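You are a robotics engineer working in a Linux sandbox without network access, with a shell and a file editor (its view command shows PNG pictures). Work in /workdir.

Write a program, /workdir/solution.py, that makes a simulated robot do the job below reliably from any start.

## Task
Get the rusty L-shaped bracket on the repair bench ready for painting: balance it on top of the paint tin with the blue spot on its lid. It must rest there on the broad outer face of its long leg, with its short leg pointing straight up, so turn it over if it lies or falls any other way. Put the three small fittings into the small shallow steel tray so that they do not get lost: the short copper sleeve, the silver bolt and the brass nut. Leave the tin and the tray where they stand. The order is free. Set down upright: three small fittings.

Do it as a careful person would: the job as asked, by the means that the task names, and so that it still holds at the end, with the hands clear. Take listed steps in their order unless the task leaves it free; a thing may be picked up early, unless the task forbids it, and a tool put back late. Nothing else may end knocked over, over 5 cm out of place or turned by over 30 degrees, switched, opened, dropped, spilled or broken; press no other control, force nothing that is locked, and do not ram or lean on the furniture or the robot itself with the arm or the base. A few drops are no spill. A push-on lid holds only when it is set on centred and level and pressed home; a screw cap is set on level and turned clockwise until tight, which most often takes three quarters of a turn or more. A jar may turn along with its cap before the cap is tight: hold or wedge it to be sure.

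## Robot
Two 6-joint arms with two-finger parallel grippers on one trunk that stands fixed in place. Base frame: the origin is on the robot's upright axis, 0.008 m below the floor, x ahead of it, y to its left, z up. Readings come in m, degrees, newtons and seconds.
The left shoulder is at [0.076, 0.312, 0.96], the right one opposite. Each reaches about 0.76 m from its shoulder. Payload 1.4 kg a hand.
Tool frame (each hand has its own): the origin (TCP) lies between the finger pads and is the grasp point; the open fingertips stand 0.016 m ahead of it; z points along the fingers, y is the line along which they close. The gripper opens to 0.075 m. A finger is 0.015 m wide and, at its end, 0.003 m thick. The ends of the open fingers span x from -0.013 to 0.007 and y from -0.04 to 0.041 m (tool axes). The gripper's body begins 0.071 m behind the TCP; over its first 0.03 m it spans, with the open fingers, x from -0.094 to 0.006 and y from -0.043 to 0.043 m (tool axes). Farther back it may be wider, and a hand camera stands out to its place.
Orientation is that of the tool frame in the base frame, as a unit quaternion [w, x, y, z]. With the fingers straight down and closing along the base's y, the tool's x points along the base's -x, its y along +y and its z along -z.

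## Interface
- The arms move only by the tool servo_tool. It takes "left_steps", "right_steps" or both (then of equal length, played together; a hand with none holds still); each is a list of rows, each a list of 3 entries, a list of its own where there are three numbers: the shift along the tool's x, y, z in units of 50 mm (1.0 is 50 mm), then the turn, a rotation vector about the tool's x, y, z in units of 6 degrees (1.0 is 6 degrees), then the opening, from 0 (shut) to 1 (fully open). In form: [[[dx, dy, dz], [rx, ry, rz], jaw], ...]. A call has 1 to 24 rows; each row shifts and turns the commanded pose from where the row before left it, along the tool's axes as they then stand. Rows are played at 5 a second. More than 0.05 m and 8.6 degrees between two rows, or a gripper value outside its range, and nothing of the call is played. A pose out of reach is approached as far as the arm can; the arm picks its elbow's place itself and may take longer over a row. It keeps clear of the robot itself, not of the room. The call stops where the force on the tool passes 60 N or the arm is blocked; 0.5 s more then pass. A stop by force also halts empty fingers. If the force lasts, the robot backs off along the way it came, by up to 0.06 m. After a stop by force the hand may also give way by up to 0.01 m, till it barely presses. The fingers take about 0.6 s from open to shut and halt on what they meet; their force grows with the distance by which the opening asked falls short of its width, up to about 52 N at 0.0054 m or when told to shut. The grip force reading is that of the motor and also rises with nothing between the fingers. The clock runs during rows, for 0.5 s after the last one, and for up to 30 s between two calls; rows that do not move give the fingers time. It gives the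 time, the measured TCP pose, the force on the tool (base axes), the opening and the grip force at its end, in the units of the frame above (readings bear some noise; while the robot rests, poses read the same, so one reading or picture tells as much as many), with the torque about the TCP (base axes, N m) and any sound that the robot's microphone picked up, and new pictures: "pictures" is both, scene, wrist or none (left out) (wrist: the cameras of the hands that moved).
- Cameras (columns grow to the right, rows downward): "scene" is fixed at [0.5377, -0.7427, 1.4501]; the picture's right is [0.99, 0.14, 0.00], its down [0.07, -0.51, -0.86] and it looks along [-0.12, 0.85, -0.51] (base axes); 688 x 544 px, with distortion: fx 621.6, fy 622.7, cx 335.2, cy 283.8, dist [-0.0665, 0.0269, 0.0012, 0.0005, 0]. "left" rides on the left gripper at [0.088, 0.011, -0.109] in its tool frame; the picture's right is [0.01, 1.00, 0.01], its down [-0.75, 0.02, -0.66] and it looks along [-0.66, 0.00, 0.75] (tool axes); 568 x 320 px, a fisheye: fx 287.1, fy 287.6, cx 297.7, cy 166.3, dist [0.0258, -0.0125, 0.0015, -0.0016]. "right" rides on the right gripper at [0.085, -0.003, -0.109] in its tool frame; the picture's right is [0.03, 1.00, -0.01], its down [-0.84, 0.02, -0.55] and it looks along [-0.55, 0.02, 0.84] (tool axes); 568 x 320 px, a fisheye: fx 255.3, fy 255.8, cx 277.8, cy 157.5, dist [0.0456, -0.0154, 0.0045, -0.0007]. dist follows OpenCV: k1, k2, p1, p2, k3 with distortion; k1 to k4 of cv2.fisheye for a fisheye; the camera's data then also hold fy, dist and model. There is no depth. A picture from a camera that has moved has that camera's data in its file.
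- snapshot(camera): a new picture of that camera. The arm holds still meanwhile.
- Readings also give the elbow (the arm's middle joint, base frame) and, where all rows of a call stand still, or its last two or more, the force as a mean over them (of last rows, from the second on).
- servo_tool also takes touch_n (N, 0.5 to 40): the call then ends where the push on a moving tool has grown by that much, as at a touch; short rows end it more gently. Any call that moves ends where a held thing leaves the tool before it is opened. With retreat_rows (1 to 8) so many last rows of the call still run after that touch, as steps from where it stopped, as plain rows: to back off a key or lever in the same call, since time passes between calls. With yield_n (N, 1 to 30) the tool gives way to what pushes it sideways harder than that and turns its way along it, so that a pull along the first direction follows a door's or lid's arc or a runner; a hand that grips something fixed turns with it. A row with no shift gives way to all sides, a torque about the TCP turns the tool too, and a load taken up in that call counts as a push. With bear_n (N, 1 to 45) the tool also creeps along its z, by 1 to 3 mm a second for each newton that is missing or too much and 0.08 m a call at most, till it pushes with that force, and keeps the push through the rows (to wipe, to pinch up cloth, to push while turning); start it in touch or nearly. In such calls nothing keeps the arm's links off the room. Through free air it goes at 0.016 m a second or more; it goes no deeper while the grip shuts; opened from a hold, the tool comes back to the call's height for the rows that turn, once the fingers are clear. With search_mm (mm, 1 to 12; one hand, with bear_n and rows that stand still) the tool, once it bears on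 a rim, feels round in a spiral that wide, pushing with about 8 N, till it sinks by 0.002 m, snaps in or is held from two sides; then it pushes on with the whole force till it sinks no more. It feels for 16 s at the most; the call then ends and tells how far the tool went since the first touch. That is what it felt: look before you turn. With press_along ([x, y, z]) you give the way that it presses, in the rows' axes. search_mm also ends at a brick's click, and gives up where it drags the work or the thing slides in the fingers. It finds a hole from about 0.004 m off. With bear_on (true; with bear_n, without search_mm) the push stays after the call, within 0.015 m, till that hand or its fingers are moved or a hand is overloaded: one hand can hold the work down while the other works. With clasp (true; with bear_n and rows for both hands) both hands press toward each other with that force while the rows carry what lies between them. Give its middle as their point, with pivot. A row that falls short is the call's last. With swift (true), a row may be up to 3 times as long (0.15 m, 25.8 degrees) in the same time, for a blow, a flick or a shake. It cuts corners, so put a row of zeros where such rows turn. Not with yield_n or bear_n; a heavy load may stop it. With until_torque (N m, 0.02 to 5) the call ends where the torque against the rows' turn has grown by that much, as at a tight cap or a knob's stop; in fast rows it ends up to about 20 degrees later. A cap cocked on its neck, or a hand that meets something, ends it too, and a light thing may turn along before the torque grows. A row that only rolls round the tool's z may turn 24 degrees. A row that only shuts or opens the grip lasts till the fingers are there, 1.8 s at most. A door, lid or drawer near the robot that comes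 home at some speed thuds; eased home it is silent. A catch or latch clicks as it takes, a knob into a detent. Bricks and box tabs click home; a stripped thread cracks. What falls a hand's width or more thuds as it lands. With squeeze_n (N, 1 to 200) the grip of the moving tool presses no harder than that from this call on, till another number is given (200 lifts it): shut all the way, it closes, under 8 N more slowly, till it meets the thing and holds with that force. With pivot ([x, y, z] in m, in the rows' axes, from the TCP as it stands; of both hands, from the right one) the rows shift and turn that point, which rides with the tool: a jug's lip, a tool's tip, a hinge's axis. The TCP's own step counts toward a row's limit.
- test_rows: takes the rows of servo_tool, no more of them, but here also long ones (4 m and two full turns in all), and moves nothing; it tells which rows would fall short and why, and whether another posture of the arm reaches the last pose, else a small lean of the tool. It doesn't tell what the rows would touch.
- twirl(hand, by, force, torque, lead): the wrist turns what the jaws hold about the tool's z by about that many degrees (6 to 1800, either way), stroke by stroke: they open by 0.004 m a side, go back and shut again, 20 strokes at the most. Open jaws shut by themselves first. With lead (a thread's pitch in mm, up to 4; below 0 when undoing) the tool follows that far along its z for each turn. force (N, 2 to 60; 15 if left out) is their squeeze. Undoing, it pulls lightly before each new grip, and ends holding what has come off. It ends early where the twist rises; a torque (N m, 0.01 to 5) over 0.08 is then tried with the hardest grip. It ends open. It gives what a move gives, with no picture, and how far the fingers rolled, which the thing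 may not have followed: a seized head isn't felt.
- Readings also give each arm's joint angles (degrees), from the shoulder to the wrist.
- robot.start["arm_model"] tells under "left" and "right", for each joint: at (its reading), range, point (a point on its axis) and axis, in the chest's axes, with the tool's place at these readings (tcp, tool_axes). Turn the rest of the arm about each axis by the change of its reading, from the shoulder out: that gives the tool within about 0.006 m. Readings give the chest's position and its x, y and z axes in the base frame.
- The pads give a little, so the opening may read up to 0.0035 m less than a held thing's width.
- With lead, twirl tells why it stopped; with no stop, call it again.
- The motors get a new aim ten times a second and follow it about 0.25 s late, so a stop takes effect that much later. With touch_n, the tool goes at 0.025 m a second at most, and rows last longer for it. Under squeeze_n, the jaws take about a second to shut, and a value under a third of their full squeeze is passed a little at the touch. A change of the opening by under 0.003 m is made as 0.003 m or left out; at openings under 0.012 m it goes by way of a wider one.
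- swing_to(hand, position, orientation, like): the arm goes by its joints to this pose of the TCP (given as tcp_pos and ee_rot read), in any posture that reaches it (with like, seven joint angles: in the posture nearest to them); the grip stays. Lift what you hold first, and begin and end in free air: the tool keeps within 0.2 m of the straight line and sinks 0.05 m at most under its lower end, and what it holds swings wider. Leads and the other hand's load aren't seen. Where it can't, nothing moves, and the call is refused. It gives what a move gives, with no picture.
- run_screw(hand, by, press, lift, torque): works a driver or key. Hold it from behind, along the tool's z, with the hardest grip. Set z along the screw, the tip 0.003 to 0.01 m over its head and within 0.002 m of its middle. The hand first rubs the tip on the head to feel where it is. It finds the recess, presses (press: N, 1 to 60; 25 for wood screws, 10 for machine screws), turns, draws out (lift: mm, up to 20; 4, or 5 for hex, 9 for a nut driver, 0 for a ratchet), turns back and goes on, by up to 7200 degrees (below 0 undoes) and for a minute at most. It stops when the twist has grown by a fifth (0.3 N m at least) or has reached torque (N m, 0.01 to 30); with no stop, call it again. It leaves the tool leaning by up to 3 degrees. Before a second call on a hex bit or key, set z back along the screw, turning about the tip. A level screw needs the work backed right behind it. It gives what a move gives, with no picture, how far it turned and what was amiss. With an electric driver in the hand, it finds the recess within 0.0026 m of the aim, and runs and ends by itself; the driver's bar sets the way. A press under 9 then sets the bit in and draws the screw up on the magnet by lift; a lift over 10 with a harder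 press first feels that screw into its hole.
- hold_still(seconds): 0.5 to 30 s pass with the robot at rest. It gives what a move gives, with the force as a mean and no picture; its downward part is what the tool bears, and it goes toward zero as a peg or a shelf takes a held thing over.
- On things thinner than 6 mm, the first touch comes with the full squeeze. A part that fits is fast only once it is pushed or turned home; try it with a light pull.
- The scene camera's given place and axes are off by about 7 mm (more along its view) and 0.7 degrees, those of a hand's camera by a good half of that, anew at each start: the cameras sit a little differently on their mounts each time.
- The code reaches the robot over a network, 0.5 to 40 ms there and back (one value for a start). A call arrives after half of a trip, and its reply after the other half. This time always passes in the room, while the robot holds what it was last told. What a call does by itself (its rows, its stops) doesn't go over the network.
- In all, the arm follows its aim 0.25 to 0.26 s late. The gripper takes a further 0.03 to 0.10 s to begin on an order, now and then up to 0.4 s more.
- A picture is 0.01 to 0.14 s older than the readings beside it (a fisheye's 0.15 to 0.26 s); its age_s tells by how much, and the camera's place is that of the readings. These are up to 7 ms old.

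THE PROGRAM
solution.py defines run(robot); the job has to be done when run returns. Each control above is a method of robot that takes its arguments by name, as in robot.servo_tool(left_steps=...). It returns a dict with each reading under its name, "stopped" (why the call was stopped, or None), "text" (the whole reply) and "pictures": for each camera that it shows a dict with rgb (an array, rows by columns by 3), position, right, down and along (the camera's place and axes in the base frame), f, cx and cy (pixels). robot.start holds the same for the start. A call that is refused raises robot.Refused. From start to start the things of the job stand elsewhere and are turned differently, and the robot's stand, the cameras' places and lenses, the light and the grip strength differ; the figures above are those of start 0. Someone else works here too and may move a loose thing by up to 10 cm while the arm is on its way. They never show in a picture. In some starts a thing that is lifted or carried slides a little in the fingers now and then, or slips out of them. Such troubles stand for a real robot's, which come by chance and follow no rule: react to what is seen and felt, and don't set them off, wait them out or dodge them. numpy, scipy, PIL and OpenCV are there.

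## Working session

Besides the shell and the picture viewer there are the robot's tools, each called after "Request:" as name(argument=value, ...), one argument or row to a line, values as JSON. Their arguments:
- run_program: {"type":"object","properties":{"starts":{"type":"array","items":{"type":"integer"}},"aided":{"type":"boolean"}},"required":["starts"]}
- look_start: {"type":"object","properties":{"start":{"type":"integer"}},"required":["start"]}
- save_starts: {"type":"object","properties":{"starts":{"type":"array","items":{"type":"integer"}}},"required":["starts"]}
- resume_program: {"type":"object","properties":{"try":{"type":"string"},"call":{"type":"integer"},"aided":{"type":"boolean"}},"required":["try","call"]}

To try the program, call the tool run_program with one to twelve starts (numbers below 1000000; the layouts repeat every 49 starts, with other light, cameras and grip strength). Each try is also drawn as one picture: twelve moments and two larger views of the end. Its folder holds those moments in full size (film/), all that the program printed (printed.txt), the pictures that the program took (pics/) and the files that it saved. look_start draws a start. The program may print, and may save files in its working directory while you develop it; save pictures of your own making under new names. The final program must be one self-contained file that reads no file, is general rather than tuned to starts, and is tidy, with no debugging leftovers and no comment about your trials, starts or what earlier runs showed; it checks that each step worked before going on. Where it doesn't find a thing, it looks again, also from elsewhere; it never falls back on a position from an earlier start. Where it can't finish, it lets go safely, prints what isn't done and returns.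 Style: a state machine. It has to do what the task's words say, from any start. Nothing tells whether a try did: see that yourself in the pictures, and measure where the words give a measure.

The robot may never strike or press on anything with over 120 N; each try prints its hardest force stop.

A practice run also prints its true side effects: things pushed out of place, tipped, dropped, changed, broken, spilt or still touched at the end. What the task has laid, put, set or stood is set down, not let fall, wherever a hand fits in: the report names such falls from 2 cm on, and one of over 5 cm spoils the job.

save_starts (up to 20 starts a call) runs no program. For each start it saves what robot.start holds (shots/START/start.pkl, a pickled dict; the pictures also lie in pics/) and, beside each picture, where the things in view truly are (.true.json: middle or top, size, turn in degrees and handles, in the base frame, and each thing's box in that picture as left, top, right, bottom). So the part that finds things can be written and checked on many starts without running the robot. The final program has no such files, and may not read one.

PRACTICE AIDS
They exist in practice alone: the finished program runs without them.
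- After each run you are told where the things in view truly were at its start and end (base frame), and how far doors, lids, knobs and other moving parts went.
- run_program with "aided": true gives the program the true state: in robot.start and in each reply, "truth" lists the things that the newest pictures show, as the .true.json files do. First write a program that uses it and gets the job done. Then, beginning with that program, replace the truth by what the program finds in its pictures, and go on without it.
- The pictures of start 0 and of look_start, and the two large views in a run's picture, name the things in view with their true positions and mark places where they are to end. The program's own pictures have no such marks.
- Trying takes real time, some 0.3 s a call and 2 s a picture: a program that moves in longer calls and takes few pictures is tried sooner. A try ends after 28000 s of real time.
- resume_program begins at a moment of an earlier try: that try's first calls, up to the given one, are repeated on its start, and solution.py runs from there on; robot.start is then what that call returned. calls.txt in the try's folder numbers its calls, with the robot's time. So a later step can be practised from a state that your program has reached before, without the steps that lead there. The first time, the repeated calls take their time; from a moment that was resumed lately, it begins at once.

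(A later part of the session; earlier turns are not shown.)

```bash
cd /workdir && cat src/a_head.py src/b_geometry.py src/c_linkage.py src/d_camera.py
```

```text
"""Puts three small fittings into a steel tray and balances an L-shaped bracket on a paint tin.

The hand cameras survey the bench. Their pictures also correct the arms' pose readings. Each thing is
found by fitting its shape to the pictures, and is measured again from close by before it is taken.
A state machine (class Job) moves the things one by one and checks every step.

Lengths are in metres and angles in radians. Poses are 4 x 4 matrices in the robot's base frame.
"""
import itertools
from dataclasses import dataclass, field, replace
from functools import cached_property

import cv2
import numpy as np
from scipy import ndimage, sparse
from scipy.sparse.csgraph import connected_components
from scipy.spatial import ConvexHull
from scipy.spatial.transform import Rotation

MM = 1e-3
DEG = np.pi / 180
X, Y, Z = range(3)
FULL_OPENING = 75 * MM
# ---------------------------------------------------------------------------------------- geometry

def turn(axis, angle):
    """Rotation about a coordinate axis, for one angle or an array of them."""
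    i, j = (axis + 1) % 3, (axis + 2) % 3
    matrix = np.zeros(np.shape(angle) + (3, 3))
    matrix[..., axis, axis] = 1
    matrix[..., i, i] = matrix[..., j, j] = np.cos(angle)
    matrix[..., j, i] = np.sin(angle)
    matrix[..., i, j] = -np.sin(angle)
    return matrix


def make_pose(rotation=np.eye(3), position=(0, 0, 0)):
    shape = np.broadcast_shapes(np.shape(rotation)[:-2], np.shape(position)[:-1])
    pose = np.zeros(shape + (4, 4))
    pose[..., :3, :3], pose[..., :3, 3], pose[..., 3, 3] = rotation, position, 1
    return pose


def invert(pose):
    back = np.swapaxes(pose[..., :3, :3], -1, -2)
    return make_pose(back, -(back @ pose[..., :3, 3:])[..., 0])


def shifted(pose, shift):
    return make_pose(pose[..., :3, :3], pose[..., :3, 3] + shift)


def carry(pose, points):
    """Points (n x 3) given in a pose's frame, in the frame that the pose itself is given in."""
    return np.asarray(points) @ np.swapaxes(pose[..., :3, :3], -1, -2) + pose[..., None, :3, 3]


def length(vectors):
    return np.linalg.norm(vectors, axis=-1)


def unit(vectors):
    return vectors / np.maximum(length(vectors), 1e-12)[..., None]


def cross_matrix(vectors):
    return np.cross(np.eye(3), vectors[..., None, :])


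def rotation_vector(matrix):
    return Rotation.from_matrix(matrix).as_rotvec()


def rotation_matrix(vector):
    return Rotation.from_rotvec(vector).as_matrix()


def grid(*axes):
    """All combinations of the given values, one to a row."""
    return np.stack(np.meshgrid(*axes, indexing="ij"), -1).reshape(-1, len(axes)).astype(float)


def ring(radius, count, height=0.0):
    angles = np.arange(count) * 2 * np.pi / count
    return np.c_[radius * np.cos(angles), radius * np.sin(angles), np.full(count, height)]


def prism(radius, count, bottom, top):
    return np.r_[ring(radius, count, bottom), ring(radius, count, top)]


class Solid:
    """A convex body, given by its corners."""

    def __init__(self, corners):
        self.corners = np.asarray(corners, float)
        self.planes = np.unique(ConvexHull(self.corners).equations.round(7), axis=0)
        self.low, self.high = self.corners.min(0), self.corners.max(0)

    def distance(self, points):
        """A lower bound of each point's distance from the body; negative inside."""
        return (points @ self.planes[:, :3].T + self.planes[:, 3]).max(-1)

    def hides(self, eye, points):
        """Whether the body cuts the line of sight from the eye to each point."""
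        gap = eye @ self.planes[:, :3].T + self.planes[:, 3]
        rate = (points - eye) @ self.planes[:, :3].T + 1e-12
        enters = np.where(rate < 0, -gap / rate, 0).max(-1)
        leaves = np.where(rate > 0, -gap / rate, 1).min(-1)
        return np.maximum(enters, 0) < np.minimum(leaves, 0.995)
# -------------------------------------------------------------------------------------- kinematics

class Linkage:
    """One arm's joints: azimuth, shoulder, elbow, wrist pitch, wrist yaw and roll."""

    SHOULDER_OUT, UPPER_ARM, WRIST = 0.02, 0.264, 0.0738
    FOREARM = np.array([-0.06, 0, 0.245])
    TOOL = np.array([0.044, 0, 0.1665])
    LOWEST = np.array([-140, -85, 19, -86, -85, -115]) * DEG
    HIGHEST = np.array([140, 115, 165, 86, 85, 115]) * DEG
    # Prior spread of the reading errors: six offsets, the sag of four joints, and the play of the roll.
    ERROR_SPREAD = np.array([1.2, 1.2, 1.2, 2.2, 2.2, 2.2, 0.12, 0.2, 0.7, 0.7, 1.5, 1.5]) * DEG

    def __init__(self, base):
        self.base = np.array(base)

    def chain(self, q):
        """A point on each joint's axis, the axes, and the tool's pose."""
        heading = turn(Z, q[..., 0])
        upper, fore, wrist = (heading @ turn(Y, q[..., 1:end].sum(-1)) for end in (2, 3, 4))
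        hand = wrist @ turn(X, q[..., 4]) @ turn(Z, q[..., 5])
        shoulder = self.base + heading[..., X] * self.SHOULDER_OUT
        elbow = shoulder + upper[..., Z] * self.UPPER_ARM
        pitch = elbow + fore @ self.FOREARM
        yaw = pitch + wrist[..., Z] * self.WRIST
        points = np.stack([self.base + 0 * yaw, shoulder, elbow, pitch, yaw, yaw], -2)
        axes = np.stack([heading[..., Z], *[heading[..., Y]] * 3, wrist[..., X], hand[..., Z]], -2)
        return points, axes, make_pose(hand, yaw + hand @ self.TOOL)

    def forward(self, q):
        return self.chain(np.asarray(q))[2]

    def inverse(self, tool):
        """Joint angles for tool poses. Beyond reach, the arm comes out straight, which is not allowed."""
        wrist = tool[..., :3, 3] - tool[..., :3, :3] @ self.TOOL - self.base
        azimuth = np.arctan2(wrist[..., Y], wrist[..., X])
        local = turn(Z, -azimuth) @ tool[..., :3, :3]
        pitch = np.arctan2(local[..., X, Z], local[..., Z, Z]) % (2 * np.pi)
        yaw = -np.arcsin(np.clip(local[..., Y, Z], -1, 1))
        roll = np.arctan2(local[..., Y, X], local[..., Y, Y])
        out = length(wrist[..., :2]) - self.SHOULDER_OUT - self.WRIST * np.sin(pitch)
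        up = wrist[..., Z] - self.WRIST * np.cos(pitch)
        a, b = self.UPPER_ARM, length(self.FOREARM)
        bend = np.arccos(np.clip((out ** 2 + up ** 2 - a * a - b * b) / (2 * a * b), -1, 1))
        shoulder = np.arctan2(out, up) - np.arctan2(b * np.sin(bend), a + b * np.cos(bend))
        elbow = bend - np.arctan2(self.FOREARM[X], self.FOREARM[Z])
        return np.stack([azimuth, shoulder, elbow, pitch - shoulder - elbow, yaw, roll], -1)

    def margin(self, q):
        """How far the joints are from their nearest limit; negative beyond it."""
        return np.minimum(q - self.LOWEST, self.HIGHEST - q).min(-1)

    def error_terms(self, q):
        """The matrix that turns the error coefficients into the joints' reading errors."""
        points, axes, tool = self.chain(q)
        shoulder, elbow, pitch, yaw = (points[..., j, :] for j in (1, 2, 3, 4))
        masses = [(1.2, (shoulder + elbow) / 2), (0.85, (elbow + pitch) / 2),
                  (0.46, yaw - 0.05 * axes[..., 4, :]), (0.95, yaw + 0.044 * axes[..., 5, :])]
        terms = np.zeros(np.shape(q) + (len(self.ERROR_SPREAD),))
        terms[..., :6] = np.eye(6)
        for j in range(1, 5):
            for mass, centre in masses[j - 1:]:
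                torque = np.cross(centre - points[..., j, :], [0, 0, -9.81 * mass])
                terms[..., j, 5 + j] += (torque * axes[..., j, :]).sum(-1)
        terms[..., 5, 10:] = tool[..., Z, :2]
        return terms
# ----------------------------------------------------------------------------------------- cameras

class Lens:
    """A hand camera's fisheye."""

    def __init__(self, picture):
        self.focal = np.array([picture["f"], picture["fy"]])
        self.centre = np.array([picture["cx"], picture["cy"]])
        self.bend = np.r_[np.asarray(picture["dist"])[3::-1], 1]
        self.size = np.array(picture["rgb"].shape[1::-1])

    def project(self, points):
        angle = np.minimum(np.arctan2(length(points[..., :2]), points[..., 2]), 1.6)
        radius = angle * np.polyval(self.bend, np.minimum(angle, 1.3) ** 2)
        return unit(points[..., :2]) * radius[..., None] * self.focal + self.centre

    def rays(self, pixels):
        flat = (pixels - self.centre) / self.focal
        angle = radius = length(flat)
        for _ in range(8):
            angle = radius / np.polyval(self.bend, np.minimum(angle, 1.3) ** 2)
        return np.concatenate([unit(flat) * np.sin(angle)[..., None], np.cos(angle)[..., None]], -1)


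def sample(image, pixels, outside=0):
    """The image's values at sub-pixel places."""
    flat = pixels.reshape(-1, 2).astype(np.float32)
    padded = np.pad(flat, ((0, 512 - len(flat) % 512), (0, 0))).reshape(-1, 512, 2)
    values = cv2.remap(image, padded, None, cv2.INTER_LINEAR, borderValue=(outside,) * 4)
    return values.reshape(-1, *image.shape[2:])[:len(flat)].reshape(pixels.shape[:-1] + image.shape[2:])


class HandModel:
    """What is known of one arm and its camera, with the errors of their readings."""

    BASE_SPREAD = np.array([10, 10, 6]) * MM
    MOUNT_SPREAD = np.r_[[0.45 * DEG] * 3, [4.5 * MM] * 3]
    TIP_CORNERS = np.array([[6.3, 39.6, 16], [6.3, -39.6, 16]]) * MM

    def __init__(self, side, start):
        picture = start["pictures"][side]
        self.side = side
        self.nominal = Linkage([0.06, 0.3 if side == "left" else -0.3, start["chest position"][Z]])
        self.lens = Lens(picture)
        axes = Rotation.from_matrix(np.c_[picture["right"], picture["down"], picture["along"]])
        self.given_mount = invert(self.read_pose(start)) @ make_pose(axes.as_matrix(), picture["position"])
        self.spread = np.r_[Linkage.ERROR_SPREAD, self.BASE_SPREAD, self.MOUNT_SPREAD]
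        self.errors = np.zeros(len(self.spread))
        self.tip_rays = None
        self.lit = np.ones(picture["rgb"].shape[:2], bool)

    def read_pose(self, reply):
        w, x, y, z = reply[self.side + "_ee_rot"]
        return make_pose(Rotation.from_quat([x, y, z, w]).as_matrix(), reply[self.side + "_tcp_pos"])

    def read_joints(self, reply):
        return self.nominal.inverse(self.read_pose(reply))

    def joint_error(self, q):
        return self.nominal.error_terms(q) @ self.errors[:-9]

    @property
    def linkage(self):
        return Linkage(self.nominal.base + self.errors[-9:-6])

    @property
    def mount(self):
        rotation = rotation_matrix(self.errors[-6:-3]) @ self.given_mount[:3, :3]
        return make_pose(rotation, self.given_mount[:3, 3] + self.errors[-3:])

    def open_view(self, opening):
        """The part of the picture that is lit and not covered by the hand itself."""
        covered = (~self.lit).astype(np.uint8)
        for corners in gripper_parts(opening):
            edges = np.linspace(corners[:, None], corners[None], 5).reshape(-1, 3)
            outline = cv2.convexHull(self.lens.project(carry(invert(self.mount), edges)).astype(np.int32))
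            cv2.fillConvexPoly(covered, outline, 1)
        margin = 31 if self.tip_rays is None else 9
        return 1 - cv2.dilate(covered, cv2.getStructuringElement(cv2.MORPH_ELLIPSE, (margin, margin)))

    def find_fingertips(self, pictures):
        """Finds what stays put in all pictures: the open fingers' tips and the lens's dark corners."""
        reds = np.array([picture[..., 0] for picture in pictures])
        corners = length(self.lens.rays(np.moveaxis(np.indices(self.lit.shape)[::-1], 0, -1))[..., :2]) > 0.8
        self.lit = ~(corners & (cv2.blur(reds.max(0), (5, 5)) < 30))
        still = cv2.GaussianBlur(np.percentile(reds, 70, axis=0).astype(np.float32), (0, 0), 0.7)
        offsets = grid(np.arange(-30, 45, 0.25), np.arange(-35, 35, 0.25))[:, ::-1].reshape(300, 280, 2)
        tips = []
        for expected in self.lens.project(carry(invert(self.given_mount), self.TIP_CORNERS)):
            patch = sample(still, expected + offsets)
            labels, _ = ndimage.label(patch < np.percentile(patch, [3, 70]).mean())
            finger = offsets[labels == np.bincount(labels[labels > 0]).argmax()]
            end = finger[:, 1].min()
            tips.append(expected + [finger[finger[:, 1] < end + 2, 0].mean(), end])
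        self.tip_rays = self.lens.rays(np.array(tips))


def gripper_parts(opening):
    """Corners of the two fingers and of the gripper's body, in the tool frame."""
    # Each station of a finger: z, its two edges in x, and its thickness.
    stations = [(16, 7, -6, 3), (0, 8, -19, 7), (-20, 8, -36, 12), (-50, 8, -70, 20), (-71, 8, -95, 28)]
    finger = np.array([(x, y, z) for z, *edges, thick in stations for x in edges for y in (0, thick)]) * MM
    finger[:, Y] += opening / 2
    return [finger, finger * [1, -1, 1], grid([-97, 7], [-47, 47], [-95, -71]) * MM]


class View:
    """One picture of a hand camera."""

    def __init__(self, hand, reply):
        self.hand = hand
        self.rgb = np.ascontiguousarray(reply["pictures"][hand.side]["rgb"], np.uint8)
        self.read = hand.read_joints(reply)
        self.opening = reply[hand.side + "_grip_width"]
        self.terms = hand.nominal.error_terms(self.read)
        self.slack = np.zeros(6)
        self.clear = self.tints = None
        self.locate()

    def compare_with_wood(self, bench_points):
        """Gives each pixel's redness, yellowness and lightness, each reckoned from those of the bench."""
        self.clear = self.hand.open_view(self.opening)
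        pixels = self.project(bench_points)
        colours = sample(self.rgb, pixels[sample(self.clear, pixels) > 0]) + 1.0
        warmth = colours[:, :2] / colours[:, 1:]
        colours = colours[((warmth > 1.08) & (warmth < 2.2)).all(1)]
        wood = np.median(colours, axis=0) if len(colours) > 50 else np.array([150, 115, 80])
        ratio = (self.rgb / wood).astype(np.float32)
        light = ratio.mean(2, keepdims=True) + 0.1
        self.tints = np.concatenate([-np.diff(ratio, axis=2) / light, 0.4 * np.log(light)], 2)

    def locate(self):
        """Works out where the camera truly was, by what is known of the reading errors."""
        joints = self.read + self.terms @ self.hand.errors[:-9] + self.slack
        self.joint_points, self.joint_axes, self.tool = self.hand.linkage.chain(joints)
        self.pose = self.tool @ self.hand.mount
        self.eye = self.pose[:3, 3]

    def project(self, points):
        return self.hand.lens.project((points - self.eye) @ self.pose[:3, :3])

    def rays(self, pixels):
        return self.hand.lens.rays(pixels) @ self.pose[:3, :3].T

    def on_level(self, pixels, height):
        """Where the pixels' rays meet a level plane."""
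        rays = self.rays(pixels)
        return self.eye + rays * (height - self.eye[Z]) / np.minimum(rays[..., Z:], -1e-3)
```

```bash
cd /workdir && cat src/e_calib.py src/f_shapes.py
```

```text
# ------------------------------------------------------------------------------------- calibration

def block_rows(blocks, columns, count):
    """A sparse matrix with one dense block in each row of blocks."""
    n, height, width = blocks.shape
    return sparse.bsr_matrix((blocks, columns, np.arange(n + 1)), (n * height, count * width)).tocsr()


class Calibration:
    """Bundle adjustment over all pictures: the arms' reading errors and the height of the bench."""

    SLACK_SPREAD = np.array([0.15, 0.15, 0.15, 0.25, 0.25, 0.35]) * DEG
    PIXEL = 1 / 270
    PARTNERS = 20

    def __init__(self, hands):
        self.hands = hands
        self.views = []
        self.descriptors = []
        self.rays = np.zeros((0, 3))
        self.owner = np.zeros(0, int)
        self.pairs = np.zeros((0, 2), int)
        self.points = np.zeros((0, 3))
        self.height = None
        self.sift = cv2.SIFT_create(1200, contrastThreshold=0.012, enable_precise_upscale=True)

    def add(self, view):
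        """Finds the picture's features and matches them with those of the most similar views."""
        grey = cv2.cvtColor(view.rgb, cv2.COLOR_RGB2GRAY)
        keys, raw = self.sift.detectAndCompute(grey, view.hand.open_view(view.opening))
        raw = np.zeros((0, 128), np.float32) if raw is None else raw
        new = len(self.views)
        self.views.append(view)
        self.descriptors.append(np.sqrt(raw / np.maximum(raw.sum(1, keepdims=True), 1)))
        self.rays = np.r_[self.rays, view.hand.lens.rays(np.reshape([key.pt for key in keys], (-1, 2)))]
        self.owner = np.r_[self.owner, np.full(len(keys), new)]
        sight = np.array([carry(other.pose, [[0, 0, 0], [0, 0, 0.3]]) for other in self.views])
        for old in np.argsort(length(sight[:new] - sight[new]).sum(1))[:self.PARTNERS]:
            self.pairs = np.r_[self.pairs, self.match(new, old)]

    def match(self, a, b):
        likeness = self.descriptors[a] @ self.descriptors[b].T
        if min(likeness.shape) < 2:
            return np.zeros((0, 2), int)
        mine, theirs = np.arange(len(likeness)), likeness.argmax(1)
        best = likeness[mine, theirs]
        mutual = likeness.max(0)[theirs] <= best
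        likeness[mine, theirs] = 0
        distinct = 1 - best < 0.64 * (1 - likeness.max(1))
        return np.c_[mine, theirs][mutual & distinct] + np.searchsorted(self.owner, [a, b])

    def sights(self, features):
        """From where and in which direction each feature was seen."""
        poses = np.array([view.pose for view in self.views])[self.owner[features]]
        return poses[..., :3, 3], np.einsum("...ij,...j->...i", poses[..., :3, :3], self.rays[features])

    def tracks(self, tolerance):
        """The features that show one point in several pictures, and that point's number for each."""
        eyes, seen = self.sights(self.pairs)
        between = unit(eyes[:, 1] - eyes[:, 0])
        across = unit(np.cross(between, seen.sum(1)))
        parallax = (seen[:, 0] - seen[:, 1]) / self.PIXEL
        pairs = self.pairs[(np.abs((parallax * across).sum(1)) < tolerance) & ((parallax * between).sum(1) > -tolerance)]
        links = sparse.coo_matrix((np.ones(len(pairs)), tuple(pairs.T)), (len(self.rays),) * 2)
        label = connected_components(links, directed=False)[1]
        features = np.flatnonzero(np.bincount(label)[label] > 1)
        return features, np.unique(label[features], return_inverse=True)[1]

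    def adjust(self, tolerance=4.0):
        """Refines all unknowns. The tolerance tells by how many pixels they may now be off."""
        features, point = self.tracks(tolerance)
        if len(features) < 60:
            return
        owner = self.owner[features]
        gather = sparse.csr_matrix((np.ones(len(point)), (point, np.arange(len(point)))))
        points = None
        for scale in np.maximum(tolerance * 0.65 ** np.arange(2 + np.log(tolerance / 0.6) / 0.43), 0.6):
            eyes, seen = self.sights(features)
            if points is None:
                across = 1.0001 * np.eye(3) - seen[:, :, None] * seen[:, None]
                pull = gather @ np.einsum("nij,nj->ni", across, eyes + 0.6 * seen)
                points = np.linalg.solve((gather @ across.reshape(-1, 9)).reshape(-1, 3, 3), pull[..., None])[..., 0]
            points, miss, vagueness = self.step(points, point, owner, eyes, seen, gather, scale)
        good = gather @ (miss < 1.0)
        self.points = points[(good >= 3) & (vagueness < 3 * MM)]
        self.miss = np.median(miss)

    def step(self, points, point, owner, eyes, seen, gather, scale):
        """One robust Gauss-Newton step, with the points eliminated."""
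        reach = points[point] - eyes
        towards = unit(reach)
        miss = length(towards - seen) / self.PIXEL
        weight = (1 + (miss / scale) ** 2) ** -0.5 / (0.6 * scale * self.PIXEL)
        residual = weight[:, None] * (towards - seen)
        by_point = (np.eye(3) - towards[:, :, None] * towards[:, None]) * (weight / length(reach))[:, None, None]
        by_camera = np.concatenate([cross_matrix(seen) * weight[:, None, None], -by_point], 2)
        stiffness = (gather @ (by_point.transpose(0, 2, 1) @ by_point).reshape(-1, 9)).reshape(-1, 3, 3) + np.eye(3)
        vagueness = np.sqrt(np.trace(np.linalg.inv(stiffness), axis1=1, axis2=2))
        force = gather @ np.einsum("nij,ni->nj", by_point, residual)

        # Points on the bench lie in one level plane, whose height is the last unknown.
        above = points[:, Z] - (self.height or 0)
        flat = ((np.abs(above) < 3 * MM * scale) & (vagueness < 8 * MM * scale)) / ((1.2 * MM * scale) ** 2 + above ** 2)
        stiffness[:, Z, Z] += flat
        force[:, Z] += flat * above

        cameras = block_rows(by_camera, owner, len(self.views))
        coupling = sparse.vstack([cameras.T @ block_rows(by_point, point, len(points)),
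                                  sparse.csr_matrix(np.outer(-flat, [0, 0, 1]).ravel())]).tocsr()
        softness = block_rows(np.linalg.inv(stiffness), np.arange(len(points)), len(points))
        normal = (sparse.block_diag([cameras.T @ cameras, [[flat.sum()]]]) - coupling @ softness @ coupling.T).toarray()
        slope = np.r_[cameras.T @ residual.ravel(), -flat @ above] - coupling @ (softness @ force.ravel())
        moves = self.update_unknowns(normal, slope)
        shift = -(softness @ (force.ravel() + coupling.T @ moves)).reshape(-1, 3)
        return points + shift / np.maximum(length(shift) / 0.2, 1)[:, None], miss, vagueness

    def update_unknowns(self, normal, slope):
        """Solves for the hands' errors, each picture's slack and the height; returns the cameras' moves."""
        size = len(self.hands[0].errors)
        first_slack = size * len(self.hands)
        values = np.concatenate([hand.errors for hand in self.hands] + [view.slack for view in self.views] + [[0]])
        spread = np.concatenate([hand.spread for hand in self.hands] + [self.SLACK_SPREAD] * len(self.views) + [[1]])
        effect = np.zeros((len(slope), len(values)))
        effect[-1, -1] = 1
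        for k, view in enumerate(self.views):
            joints = np.c_[view.joint_axes, np.cross(view.joint_axes, view.eye - view.joint_points)].T
            first = size * self.hands.index(view.hand)
            rows = effect[6 * k:6 * k + 6]
            rows[:, first:first + size] = np.c_[joints @ view.terms, np.eye(6)[:, 3:], np.kron(np.eye(2), view.tool[:3, :3])]
            rows[:, first_slack + 6 * k:first_slack + 6 * k + 6] = joints
        normal = effect.T @ normal @ effect + np.diag(spread ** -2)
        slope = effect.T @ slope + values / spread ** 2
        for k, hand in enumerate(self.hands):
            if hand.tip_rays is None:
                continue
            mount = slice(size * (k + 1) - 6, size * (k + 1))
            for reach, seen in zip(hand.TIP_CORNERS - hand.mount[:3, 3], hand.tip_rays @ hand.mount[:3, :3].T):
                towards = unit(reach)
                rows = np.c_[cross_matrix(seen), (np.outer(towards, towards) - np.eye(3)) / length(reach)]
                normal[mount, mount] += rows.T @ rows / (0.5 * self.PIXEL) ** 2
                slope[mount] += rows.T @ (towards - seen) / (0.5 * self.PIXEL) ** 2
        change = -np.linalg.solve(normal, slope)
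        for hand, part in zip(self.hands, change[:first_slack].reshape(-1, size)):
            hand.errors += part
        for view, part in zip(self.views, change[first_slack:-1].reshape(-1, 6)):
            view.slack += part
            view.locate()
        if self.height is not None:
            self.height += change[-1]
        return effect @ change

    def find_height(self):
        """Takes the level on which most of the nearby points lie as the bench."""
        near = self.points[(length(self.points[:, :2]) < 1.0) & (np.abs(self.points[:, Z] - 0.9) < 0.12), Z]
        if len(near) >= 8:
            self.height = near[np.exp(-((near[:, None] - near) / (5 * MM)) ** 2).sum(1).argmax()]
# ------------------------------------------------------------------------------------------ shapes

def box(xs, ys, zs):
    return Solid(grid(xs, ys, zs) * MM)


def rounded_rectangle(long, wide, radius, height):
    arc = ring(radius, 16, height) @ turn(Z, np.pi / 16)
    return arc + np.sign(arc) * [long / 2 - radius, wide / 2 - radius, 0]


@dataclass(frozen=True, eq=False)
class Kind:
    """The shape of a thing in its own frame, in which it stands upright."""

    name: str
    parts: tuple                    # its convex parts
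    finish: str = "any"             # its colour
    downs: tuple = ((0, 0, -1),)    # for each way of resting, upright first: the direction that points down
    repeat: float = 2 * np.pi       # the turn about its z after which it looks the same; 0 if it is round
    marks: tuple = ()               # (part, colour) of what it is known by, if not by its whole outline
    hollow: tuple = ()              # its walls, if a hand may reach into it

    @cached_property
    def looks(self):
        return self.marks or [(part, self.finish) for part in self.parts]

    @cached_property
    def skin(self):
        """Points all over it, some millimetres apart."""
        points = np.concatenate([np.linspace(part.corners[:, None], part.corners[None], 25).reshape(-1, 3)
                                 for part in self.parts])
        return np.r_[self.corners, points[np.unique((points / (8 * MM)).round(), axis=0, return_index=True)[1]]]

    @cached_property
    def corners(self):
        return np.concatenate([part.corners for part in self.parts])

    @cached_property
    def radius(self):
        return length(self.corners).max()

    @cached_property
    def rests(self):
        """Its pose on a level top, for each way of resting."""
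        planes = Solid(self.corners).planes
        faces = [planes[(planes[:, :3] @ down).argmax()] for down in self.downs]
        axes = [unit(np.cross(face[:3], [0, 0, -1]) + [0, 1e-9, 0]) for face in faces]
        return [make_pose(rotation_matrix(axis * np.arccos(np.clip(-face[Z], -1, 1))), [0, 0, -face[3]])
                for face, axis in zip(faces, axes)]


ALONG_X = turn(Y, -np.pi / 2) @ turn(X, np.pi / 2)
FLAT_OR_ON_EDGE = ((0, 0, -1), (0, -1, 0))
SLEEVE = Kind("copper sleeve", (Solid(prism(11.6, 20, -12.2, 12.2) * MM),), "copper", FLAT_OR_ON_EDGE, 0)
NUT = Kind("brass nut", (Solid(prism(11.8, 6, -4.8, 4.8) * MM),), "brass", FLAT_OR_ON_EDGE, np.pi / 3)
BOLT = Kind("silver bolt", (Solid(prism(8.1, 6, -27, -21) @ ALONG_X * MM),
                            Solid(prism(4.1, 16, -21, 27) @ ALONG_X * MM)), "steel")
BRACKET = Kind("rusty bracket", (box([-80, 80], [-15, 15], [0, 3]), box([-80, -77], [-15, 15], [0, 60])), "rust",
               ((0, 0, -1), (0, -1, 0), (0, 1, 0), (-1, 0, 0), (0.35, 0, 1)))
TIN_BODY = Solid(prism(52.5, 40, -62.5, 62.5) * MM)
TIN = Kind("paint tin", (TIN_BODY,), "blue", repeat=0,
           marks=((Solid(prism(26.3, 32, 62.4, 62.5) * MM), "blue"), (TIN_BODY, "any")))
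TRAY = Kind("steel tray", (Solid(np.r_[rounded_rectangle(104, 70, 7, 0), rounded_rectangle(111, 77, 10, 13.5)] * MM),),
            "steel", repeat=np.pi,
            marks=((Solid(np.r_[rounded_rectangle(111, 77, 10, 12), rounded_rectangle(111, 77, 10, 13)] * MM), "steel"),),
            hollow=(box([-55, -49], [-38, 38], [0, 13.5]), box([49, 55], [-38, 38], [0, 13.5]),
                    box([-55, 55], [-38, -32], [0, 13.5]), box([-55, 55], [32, 38], [0, 13.5])))
CARDS = Kind("card stand", (Solid(prism(82, 16, 0, 32) * MM), Solid(prism(65, 16, 0, 100) * MM)), "cards", repeat=0)
FITTINGS = (BOLT, NUT, SLEEVE)
TRAY_FLOOR = 4 * MM
TIN_LID = 62.5 * MM
BRACKET_BALANCE = -12 * MM  # along the long leg, between its middle and the centre of mass

# The machines that are fixed to the bench, in the bench's frame: its origin lies under the paint shaker's
# green button, x points into the shaker and y along the bench.
MACHINES = Kind("machines", (
    box([5, 270], [-60, 201], [0, 322]), box([-8, 10], [-68, 201], [88, 322]),      # shaker and its door
    box([8, 50], [-87, 228], [0, 12]), box([-46, 0], [165, 191], [150, 260]),       # its feet and handle
    box([-10, 10], [-20, 20], [30, 70]),                                            # its button
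    box([25, 200], [322, 535], [0, 212]), box([3, 30], [353, 387], [143, 172]),     # shredder and switch
    box([16, 180], [-385, -165], [0, 75]), box([25, 170], [-375, -175], [70, 140]),  # cleaner and basket
    box([-2, 20], [-350, -310], [20, 60]),                                          # its button
    box([-187, -20], [-705, -655], [67, 235]), box([-205, -20], [-890, -695], [0, 235]),  # wire wheel
    box([130, 400], [-1500, 1500], [380, 1000]), box([270, 400], [-1500, 1500], [0, 1000]),  # drawers, wall
    box([-360, 300], [700, 1500], [0, 300])))                                       # the next table's jars
UNSEEN = Kind("things not yet found", (box([-350, 120], [-1020, 660], [0, 125]),))
BENCH_TOP = box([-345, 120], [-1020, 660], [-1000, 1000])


@dataclass(frozen=True, eq=False)
class Thing:
    kind: Kind
    pose: np.ndarray
    size: float = 1.0
    score: float = 0.0      # how well the pictures show it there
    seen: float = 0.0       # the share of its outline that was in view

    @property
    def position(self):
        return self.pose[:3, 3]

    @property
    def rest(self):
        """The number of the way of resting that its pose is nearest to."""
        return int(np.argmax([rest[Z, :3] @ self.pose[Z, :3] for rest in self.kind.rests]))

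    def outward(self, points):
        return carry(self.pose, np.multiply(points, self.size))

    def inward(self, points):
        return (points - self.position) @ self.pose[:3, :3] / self.size

    def hides(self, eye, points):
        return np.any([part.hides(self.inward(eye), self.inward(points)) for part in self.kind.parts], 0)

    def gap(self, centres, radii, most=40 * MM):
        """Its least distance from each set of balls, as far as that is under the given one."""
        local = self.inward(centres).astype(np.float32)
        radii = np.broadcast_to(radii, local.shape[:-1])
        least = np.full(radii.shape, most)
        low, high = local.min(-2), local.max(-2)
        for part in self.kind.hollow or self.kind.parts:
            near = np.maximum(low - part.high, part.low - high).max(-1) < most + radii.max(-1)
            least[near] = np.minimum(least[near], part.distance(local[near]) * self.size - radii[near])
        return least.min(-1)
```

```bash
cd /workdir && cat src/g_vision.py src/h_motion.py
```

```text
# ------------------------------------------------------------------------------------------ vision

def ramp(value, low, high):
    return np.clip((value - low) / (high - low), 0, 1)


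def paints(rgb):
    """How clearly each pixel shows one of the strong paints: orange or red, green, and blue."""
    red, green, blue = np.moveaxis(np.log(rgb.astype(np.float32) + 12), -1, 0)
    return np.stack([ramp(red - green, 0.45, 0.65), ramp(green - np.maximum(red, blue - 0.15), 0.12, 0.35),
                     ramp(blue - red, 0.3, 0.6)], -1)


def locate_machines(views, height):
    """Finds the bench's frame by the shaker's orange front and the machines' coloured buttons."""
    def spot(centre, radius):
        return np.r_[ring(radius, 10), ring(radius / 2, 5)][:, ::-1] + centre

    front = np.r_[grid([6], np.linspace(-52, 194, 12), [6, 80]), grid([6], [-52, -25, 25, 170, 194], [25, 45, 65])]
    marks = [(front, 0, 2), (spot([0, 0, 50], 13), 1, 2), (spot([9, -330, 40], 13), 1, 1),
             (spot([18, 370, 158], 6), 0, 1), (spot([-190, -832, 45], 6), 0, 1)]
    maps = [paints(view.rgb) * view.hand.open_view(view.opening)[..., None] for view in views]

    def frames(places):
        return make_pose(turn(Z, places[:, 2]), np.c_[places[:, :2], np.full(len(places), height)])

    def support(places):
        seen = [sum(sample(painted, view.project(carry(frames(places), points * MM)))[..., paint].mean(1)
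                    for view, painted in zip(views, maps)) for points, paint, _ in marks]
        return sum(weight * np.log(0.3 + amount) for amount, (_, _, weight) in zip(seen, marks)), np.array(seen)

    guesses = []
    for view, painted in zip(views, maps):
        _, _, stats, middles = cv2.connectedComponentsWithStats((painted[..., 1] > 0.5).astype(np.uint8))
        framed = sample(cv2.blur(painted[..., 0], (31, 31)), middles) > 0.25
        for button in view.on_level(middles[1:][(framed & (stats[:, 4] > 15))[1:]], height + 0.05):
            guesses.append(grid(button[:1], button[1:2], np.arange(-120, 120, 2) * DEG))
    if not guesses:
        return None
    guesses = np.concatenate(guesses)
    best = guesses[support(guesses)[0].argmax()]
    for step in (8, 5, 3, 2, 1, 0.5):
        guesses = best + grid(*[np.arange(-3, 4)] * 3) * [MM, MM, 0.2 * DEG] * step
        total, seen = support(guesses)
        best, seen = guesses[total.argmax()], seen[:, total.argmax()]
    convincing = min(seen[:2]) > 1 and seen[2:].sum() > 0.7
    return Thing(MACHINES, frames(best[None])[0], score=seen) if convincing else None


def likeness(finish, tints):
    """How well colours, reckoned from the bench's, suit a finish: 0 to 1."""
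    red, yellow, light = np.moveaxis(tints, -1, 0)
    if finish == "steel":
        return ramp(-yellow, 0.03, 0.14) * ramp(red + yellow, -1.3, -0.9) * ramp(light, -0.45, -0.2)
    if finish == "brass":
        return ramp(yellow, 0.07, 0.22) * ramp(yellow - red, -0.12, 0.03)
    if finish == "copper":
        return ramp(red, 0.1, 0.3) * ramp(red - yellow, -0.1, 0.05)
    if finish == "rust":
        return ramp(red, 0.06, 0.2) * ramp(red - yellow, -0.05, 0.08)
    if finish == "blue":
        return ramp(-red - yellow, 0.8, 1.2)
    if finish == "cards":
        return ramp(np.maximum(np.abs(red) * 1.3, -yellow), 0.5, 0.8)
    return np.ones_like(red)


def outline(thing, part, view):
    """Points round a part's outline in the thing's frame, their outward directions, and the pixels each stands for."""
    eye = thing.inward(view.eye)
    ahead = unit(part.corners.mean(0) - eye)
    sight = part.corners - eye
    flat = sight @ np.linalg.svd(ahead[None])[2][1:].T / np.maximum(sight @ ahead, 5 * MM)[:, None]
    start = cv2.convexHull(flat.astype(np.float32), returnPoints=False)[:, 0]
    end = np.roll(start, -1)
    arc = np.r_[0, np.cumsum(length(unit(sight[end]) - unit(sight[start])))] / Calibration.PIXEL
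    count = int(np.clip(arc[-1] / 2.5, 16, 70))
    edge, along = np.divmod(np.interp((np.arange(count) + 0.5) / count * arc[-1], arc, np.arange(len(arc))), 1)
    start, end = start[edge.astype(int)], end[edge.astype(int)]
    points = part.corners[start] + along[:, None] * (part.corners[end] - part.corners[start])
    normals = unit(np.cross(sight[start], sight[end]))
    normals *= -np.sign(normals @ ahead)[:, None]
    own = np.ones(count, bool)
    for other in () if thing.kind.marks else thing.kind.parts:
        if other is not part:
            own &= ~other.hides(eye, eye + 3 * (points + normals * MM - eye))
    return points[own], normals[own], arc[-1] / count


def outline_match(thing, poses, sizes, views, screens, blur=0.0):
    """How well the pictures show the outline at poses near the thing's (0 to 1), and the most of it in one view."""
    total, pixels, most = np.zeros(len(poses)), 0.0, 0.0
    for view in views:
        in_view = in_all = 0.0
        for part, finish in thing.kind.looks:
            points, normals, weight = outline(thing, part, view)
            placed = thing.outward(points)
            visible = sample(view.clear, view.project(placed)) > 0
            in_all += weight * len(points)
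            for screen in screens if visible.any() else ():
                visible &= ~screen.hides(view.eye, placed)
            if not visible.any():
                continue
            step = np.maximum(1.3 * Calibration.PIXEL * length(placed - view.eye), blur)[:, None] * normals
            probes = np.concatenate([(points + k * step)[visible] for k in (-1.8, -1, 1, 1.8)])
            probes = (probes * sizes[:, None, None]) @ poses[:, :3, :3].transpose(0, 2, 1) + poses[:, None, :3, 3]
            deep, inner, outer, far = np.split(sample(view.tints, view.project(probes)), 4, axis=1)
            contrast = length(inner - outer)
            match = contrast / np.hypot(contrast, 0.2) * likeness(finish, deep)
            if finish != "any":
                match *= 1 - 0.4 * likeness(finish, far)
            total += weight * match.sum(1)
            in_view += weight * visible.sum()
        pixels += in_view
        most = max(most, in_view / in_all)
    return total / (pixels + 10), most


def fit(thing, views, screens, spread, axes=np.eye(3)):
    """Moves the thing to where its outline suits the pictures best.

    The spread tells how far it may be off: along three axes, about them, and in size."""
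    random = np.random.default_rng(0)
    middle = thing.kind.corners.mean(0, keepdims=True)
    views = [view for view in views if sample(view.clear, view.project(thing.outward(thing.kind.corners))).mean() > 0.2]
    views = sorted(views, key=lambda view: length(view.eye - thing.position))[:7]
    for scale, keep in [(1, 1), (0.6, 2), (0.4, 4), (0.25, 6), (0.15, 8), (0.1, 8), (0.06, 8)]:
        def moved(changes):
            centre = thing.outward(middle)[0]
            motion = make_pose(rotation_matrix(changes[..., 3:6] @ axes.T), centre + changes[..., :3] @ axes.T)
            return motion @ shifted(thing.pose, -centre), np.clip(thing.size + changes[..., 6], 0.85, 1.15)

        trials = np.r_[np.zeros((1, 7)), random.normal(size=(140, 7))] * spread * scale
        match, _ = outline_match(thing, *moved(trials), views, screens, blur=0.4 * scale * max(spread[:3]))
        pose, size = moved(trials[np.argsort(-match)[:keep]].mean(0))
        thing = replace(thing, pose=pose, size=float(size))
    return judged(thing, views, screens)


def judged(thing, views, screens):
    match, seen = outline_match(thing, thing.pose[None], np.array([thing.size]), views, screens)
    return replace(thing, score=match[0], seen=seen)


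def level_spread(kind, shift, height=0.0, size=0.0):
    """The spread for the fit of a thing that rests on a level top."""
    return np.array([shift, shift, height, 0, 0, min(shift / kind.radius, 0.4), size])


def evidence(finish, views, screens, points):
    """How well the pictures agree that each point has this finish. Pixels that show known things don't count."""
    total, weights = np.zeros(points.shape[:-1]), np.full(points.shape[:-1], 1.5)
    for view in views:
        free = view.clear.copy()
        for screen in screens:
            for part in screen.kind.parts:
                corners = screen.outward(part.corners)
                edges = np.linspace(corners[:, None], corners[None], 5 if len(corners) < 10 else 2).reshape(-1, 3)
                edges = edges[(edges - view.eye) @ view.pose[:3, Z] > 0]
                if len(edges) > 2 and length(part.high - part.low) < 1:
                    cv2.fillConvexPoly(free, cv2.convexHull(view.project(edges).astype(np.int32)), 0)
        free = cv2.erode(free, np.ones((5, 5), np.uint8)).astype(np.float32)
        votes = sample(np.dstack([likeness(finish, view.tints) * free, free]), view.project(points))
        nearness = 1 / length(points - view.eye)
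        total += votes[..., 0] * nearness
        weights += votes[..., 1] * nearness
    return total / weights


def search(kind, views, screens, frame, low, high, size=None):
    """Finds the best place for a thing that rests on the frame's level, between two corners in that frame."""
    random = np.random.default_rng(0)
    cell, layer = max(2.5 * MM, kind.radius / 25), 12 * MM
    inside = np.concatenate([(np.eye(len(part.corners))[random.integers(len(part.corners), size=(30, 3))]
                              * random.dirichlet([0.5] * 3, 30)[..., None]).sum(1) @ part.corners
                             for part, finish in kind.looks if finish == kind.finish])
    if kind is TRAY:
        inside = outline(Thing(TRAY, make_pose(position=views[0].eye - [0, 0, 0.3])), TRAY.marks[0][0], views[0])[0] * 0.96
    xs, ys = (np.arange(low[k] - kind.radius / 2, high[k] + kind.radius / 2, cell) for k in (X, Y))
    found = []
    for number, rest in enumerate(kind.rests):
        points = carry(rest, inside)
        levels = np.linspace(*np.percentile(points[:, Z], [0, 100]), 2 * int(np.ptp(points[:, Z]) / (1.5 * layer)) + 3)[1::2]
        volume = evidence(kind.finish, views, screens, carry(frame, grid(xs, ys, levels))).reshape(len(xs), len(ys), -1)
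        around = int(max(30 * MM, kind.radius) / cell)
        volume -= 0.7 * ndimage.uniform_filter(volume, (around, around, 1))
        odds = np.maximum(volume.max(2), 1e-3).ravel() ** 6
        spots = grid(xs, ys, [0])[random.choice(len(odds), 8000, p=odds / odds.sum())]
        turns = turn(Z, random.uniform(0, 2 * np.pi, len(spots)))
        guesses = make_pose(turns, spots - (turns @ (random.choice(points, len(spots)) * [1, 1, 0])[..., None])[..., 0])
        cells = ((carry(guesses, points)[..., :2] - [xs[0], ys[0]]) / cell).round().astype(int)
        cells = np.clip(cells, 0, [len(xs) - 1, len(ys) - 1])
        merit = volume[cells[..., X], cells[..., Y], np.abs(points[:, Z, None] - levels).argmin(1)].mean(1)
        merit[((guesses[:, :2, 3] < low) | (guesses[:, :2, 3] > high)).any(1)] = -1
        for _ in range(5 if number == 0 else 2):
            best = guesses[merit.argmax()]
            if merit.max() < 0.08:
                break
            alike = (guesses[:, :3, X] @ best[:3, X] > 0.7) | (kind.repeat < 4 and number == 0)
            merit[alike & (length(guesses[:, :3, 3] - best[:3, 3]) < kind.radius / 2)] = -1
            start = Thing(kind, frame @ best @ make_pose(rest[:3, :3], rest[:3, 3] * (size or 1)), size or 1)
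            thing = fit(start, views, screens, level_spread(kind, 1.5 * cell, size=0 if size else 0.04))
            found.append(replace(thing, score=thing.score * (1 if number == 0 else 0.93)))
    return sorted(found, key=lambda thing: -thing.score)
# ------------------------------------------------------------------------------------------ motion

class Trouble(Exception):
    """A step did not go as planned."""


def finger_balls():
    """Small balls over both faces of one finger. They grow towards the root, to leave a margin there."""
    stations = gripper_parts(0)[0].reshape(-1, 4, 3)[::-1]
    balls = []
    for z in np.array([16, 12, 7, 1, -6, -14, -23, -33, -45, -58, -71]) * MM:
        front, back, thick = (np.interp(z, stations[:, 0, Z], stations[:, k, axis]) for k, axis in ((0, X), (2, X), (1, Y)))
        radius = (16 * MM - z) * 0.06
        count = int(np.ceil((front - back) / (5 * MM + 2 * radius))) + 1
        balls.append(grid(np.linspace(back, front, count), [radius / 2, thick], [z], [radius]))
    return np.concatenate(balls)


FINGER_BALLS = finger_balls()
PALM_BALLS = np.r_[grid(np.linspace(-88, -2, 5), np.linspace(-38, 38, 5), [-83], [19]), grid([-84], [0], [-104], [20]),
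                   grid([-44], [0], np.linspace(-112, -190, 4), [38])] * MM


def fingertip_height(tool, opening):
    """The height of the fingertips' lowest corner."""
    x, y, z = np.moveaxis(tool[..., Z, :3], -1, 0)
    return tool[..., Z, 3] + np.minimum(7 * x, -6 * x) * MM + 16 * MM * z - np.abs(y) * (opening / 2 + 3 * MM)


class Arm:
    """Moves one arm. Its poses and joint angles are the true ones, with the reading errors taken out."""

    def __init__(self, robot, side):
        self.robot = robot
        self.side = side
        self.reply = robot.start
        self.hand = HandModel(side, robot.start)
        self.aim = self.hand.read_pose(robot.start)
        self.aim_is_exact = False
        self.jaws = FULL_OPENING
        self.slack = np.zeros(6)
        self.load = None

    @property
    def linkage(self):
        return self.hand.linkage

    @property
    def joints(self):
        read = self.hand.read_joints(self.reply)
        return read + self.hand.joint_error(read) + self.slack

    @property
    def pose(self):
        return self.linkage.forward(self.joints)

    @property
    def opening(self):
        return self.reply[self.side + "_grip_width"]

    def as_read(self, joints):
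        return joints - self.hand.joint_error(joints) - self.slack

    def margin(self, joints):
        """How far the joints are from their limits; a straight arm counts as out of reach."""
        read = joints - self.hand.joint_error(self.hand.read_joints(self.reply))
        return np.minimum(self.linkage.margin(read), joints[..., 2] - Linkage.LOWEST[2])

    def posture(self, azimuth, radius, height, pitch, roll=0.0, yaw=0.0):
        """The tool's pose at a place given about the shoulder, leaning outward by the pitch."""
        heading = turn(Z, azimuth)
        position = heading[..., X] * np.expand_dims(radius, -1) + self.linkage.base
        position[..., Z] = height
        return make_pose(heading @ turn(Y, np.pi - pitch) @ turn(X, yaw) @ turn(Z, roll), position)

    def balls(self, joints, opening):
        """Centres and radii of balls that fill the hand and the arm."""
        points, axes, tool = self.linkage.chain(joints)
        camera = carry(self.hand.mount, [[0, 0, -12 * MM]])[0]
        stalk = np.linspace([-0.02, 0, -0.118, 0.011], [*camera, 0.011], 8)
        local = np.r_[FINGER_BALLS, FINGER_BALLS * [1, -1, 1, 1], PALM_BALLS, stalk, [[*camera, 0.017]]]
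        shoulder, elbow, pitch, yaw = (points[..., j, :] for j in (1, 2, 3, 4))
        motors = np.stack([yaw - 0.045 * axes[..., 4, :], yaw - 0.072 * axes[..., 4, :], pitch], -2)
        links = [np.linspace(start, end, 6, axis=-2) for start, end in ((elbow, pitch), ((shoulder + elbow) / 2, elbow))]
        centres = np.concatenate([carry(tool, local[:, :3]), motors, *links], -2)
        spread = (tool[..., :3, Y] * np.expand_dims(opening, -1) / 2)[..., None, :]
        centres[..., :2 * len(FINGER_BALLS), :] += np.repeat([1, -1], len(FINGER_BALLS))[:, None] * spread
        return centres, np.r_[local[:, 3], np.full(15, 0.048)]

    def call(self, control, **arguments):
        self.reply = getattr(self.robot, control)(**arguments)
        if self.reply["stopped"] or "out of reach" in self.reply["text"]:
            self.aim, self.aim_is_exact = self.hand.read_pose(self.reply), False
            raise Trouble(f"the {self.side} arm stopped: {self.reply['stopped'] or 'out of reach'}")

    def play(self, aims, **options):
        """Sends the commanded pose through the given poses, one row each."""
        steps = invert(np.array([self.aim, *aims[:-1]])) @ aims
        rows = [[(step[:3, 3] / 0.05).tolist(), (rotation_vector(step[:3, :3]) / (6 * DEG)).tolist(),
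                 float(self.jaws / FULL_OPENING)] for step in steps]
        for first in range(0, len(rows), 24):
            self.call("servo_tool", **{self.side + "_steps": rows[first:first + 24]}, **options)
        self.aim = aims[-1]

    def anchor_aim(self):
        """Names the commanded pose outright, since rows only add to it. For free air only."""
        q = self.hand.nominal.inverse(self.aim) / DEG
        sign = -1 if self.side == "left" else 1
        self.call("swing_to", hand=self.side, position=self.aim[:3, 3].tolist(),
                  orientation=np.roll(Rotation.from_matrix(self.aim[:3, :3]).as_quat(), 1).tolist(),
                  like=np.r_[sign * q[0], q[1], 0, q[2], q[3], 90 + sign * q[4], sign * q[5]].tolist())
        self.aim_is_exact = True

    def follow(self, route, pace=1.0):
        """Moves through the given joint angles, starting and ending gently."""
        nominal = self.hand.nominal
        corners = [nominal.inverse(self.aim), *np.clip(self.as_read(np.array(route)), Linkage.LOWEST - DEG, Linkage.HIGHEST + DEG)]
        fine = np.concatenate([np.linspace(a, b, 12) for a, b in zip(corners, corners[1:])])
        poses = nominal.forward(fine)
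        steps = invert(poses[:-1]) @ poses[1:]
        effort = np.maximum(length(steps[:, :3, 3]) / 0.045, length(rotation_vector(steps[:, :3, :3])) / (8 * DEG))
        effort = np.r_[0, np.cumsum(effort + 1e-9)]
        time = np.linspace(0, 1, int(1.35 * effort[-1] / pace) + 3)[1:]
        progress = effort[-1] * (time - 0.33 * np.sin(2 * np.pi * time) / (2 * np.pi))
        self.play(nominal.forward(np.stack([np.interp(progress, effort, q) for q in fine.T], -1)))

    def glide(self, start, end, pace=0.4):
        """Moves the TCP along a straight line between two poses of the same orientation."""
        self.follow(self.linkage.inverse(np.linspace(start, end, 6)[1:]), pace)

    def nudge(self, shift):
        nominal = self.hand.nominal
        joints = np.clip(nominal.inverse(shifted(self.aim, shift)), Linkage.LOWEST - DEG, Linkage.HIGHEST + DEG)
        self.play(nominal.forward(np.linspace(nominal.inverse(self.aim), joints, 2 + int(length(shift) / (8 * MM)))[1:]))

    def settle(self, goal, tolerance=1.5 * MM):
        """Takes out what the soft joints leave between the TCP and its goal."""
        for _ in range(5):
            miss = (goal - self.pose)[:3, 3]
            if length(miss) > tolerance:
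                self.nudge(0.8 * miss)

    def feel_towards(self, goal, way, beyond=0.0):
        """Goes on in small steps till the goal is passed by so much or the hand is held up; returns what is left."""
        left, sent = [], [0.0]
        for _ in range(30):
            miss = (goal - self.pose)[:3, 3]
            left.append(miss @ way)
            since = np.flatnonzero(sent[-1] - np.array(sent) >= 5.5 * MM)
            lag = (self.aim - self.hand.read_pose(self.reply))[:3, 3] @ way
            held_up = len(since) > 0 and left[since[-1]] - left[-1] < 1.5 * MM and lag > 9 * MM
            if held_up or left[-1] + beyond < 0.5 * MM:
                break
            step = min(max(0.4 * left[-1], 2 * MM), left[-1] + beyond)
            self.nudge(step * way + 0.7 * (miss - left[-1] * way))
            sent.append(sent[-1] + step)
        return left[-1]

    def set_jaws(self, opening, **options):
        self.jaws = float(np.clip(opening, 0, FULL_OPENING))
        self.play([self.aim] * 3, **options)

    def picture(self):
        self.play([self.aim] * 2, pictures="wrist")
        return View(self.hand, self.reply)
```

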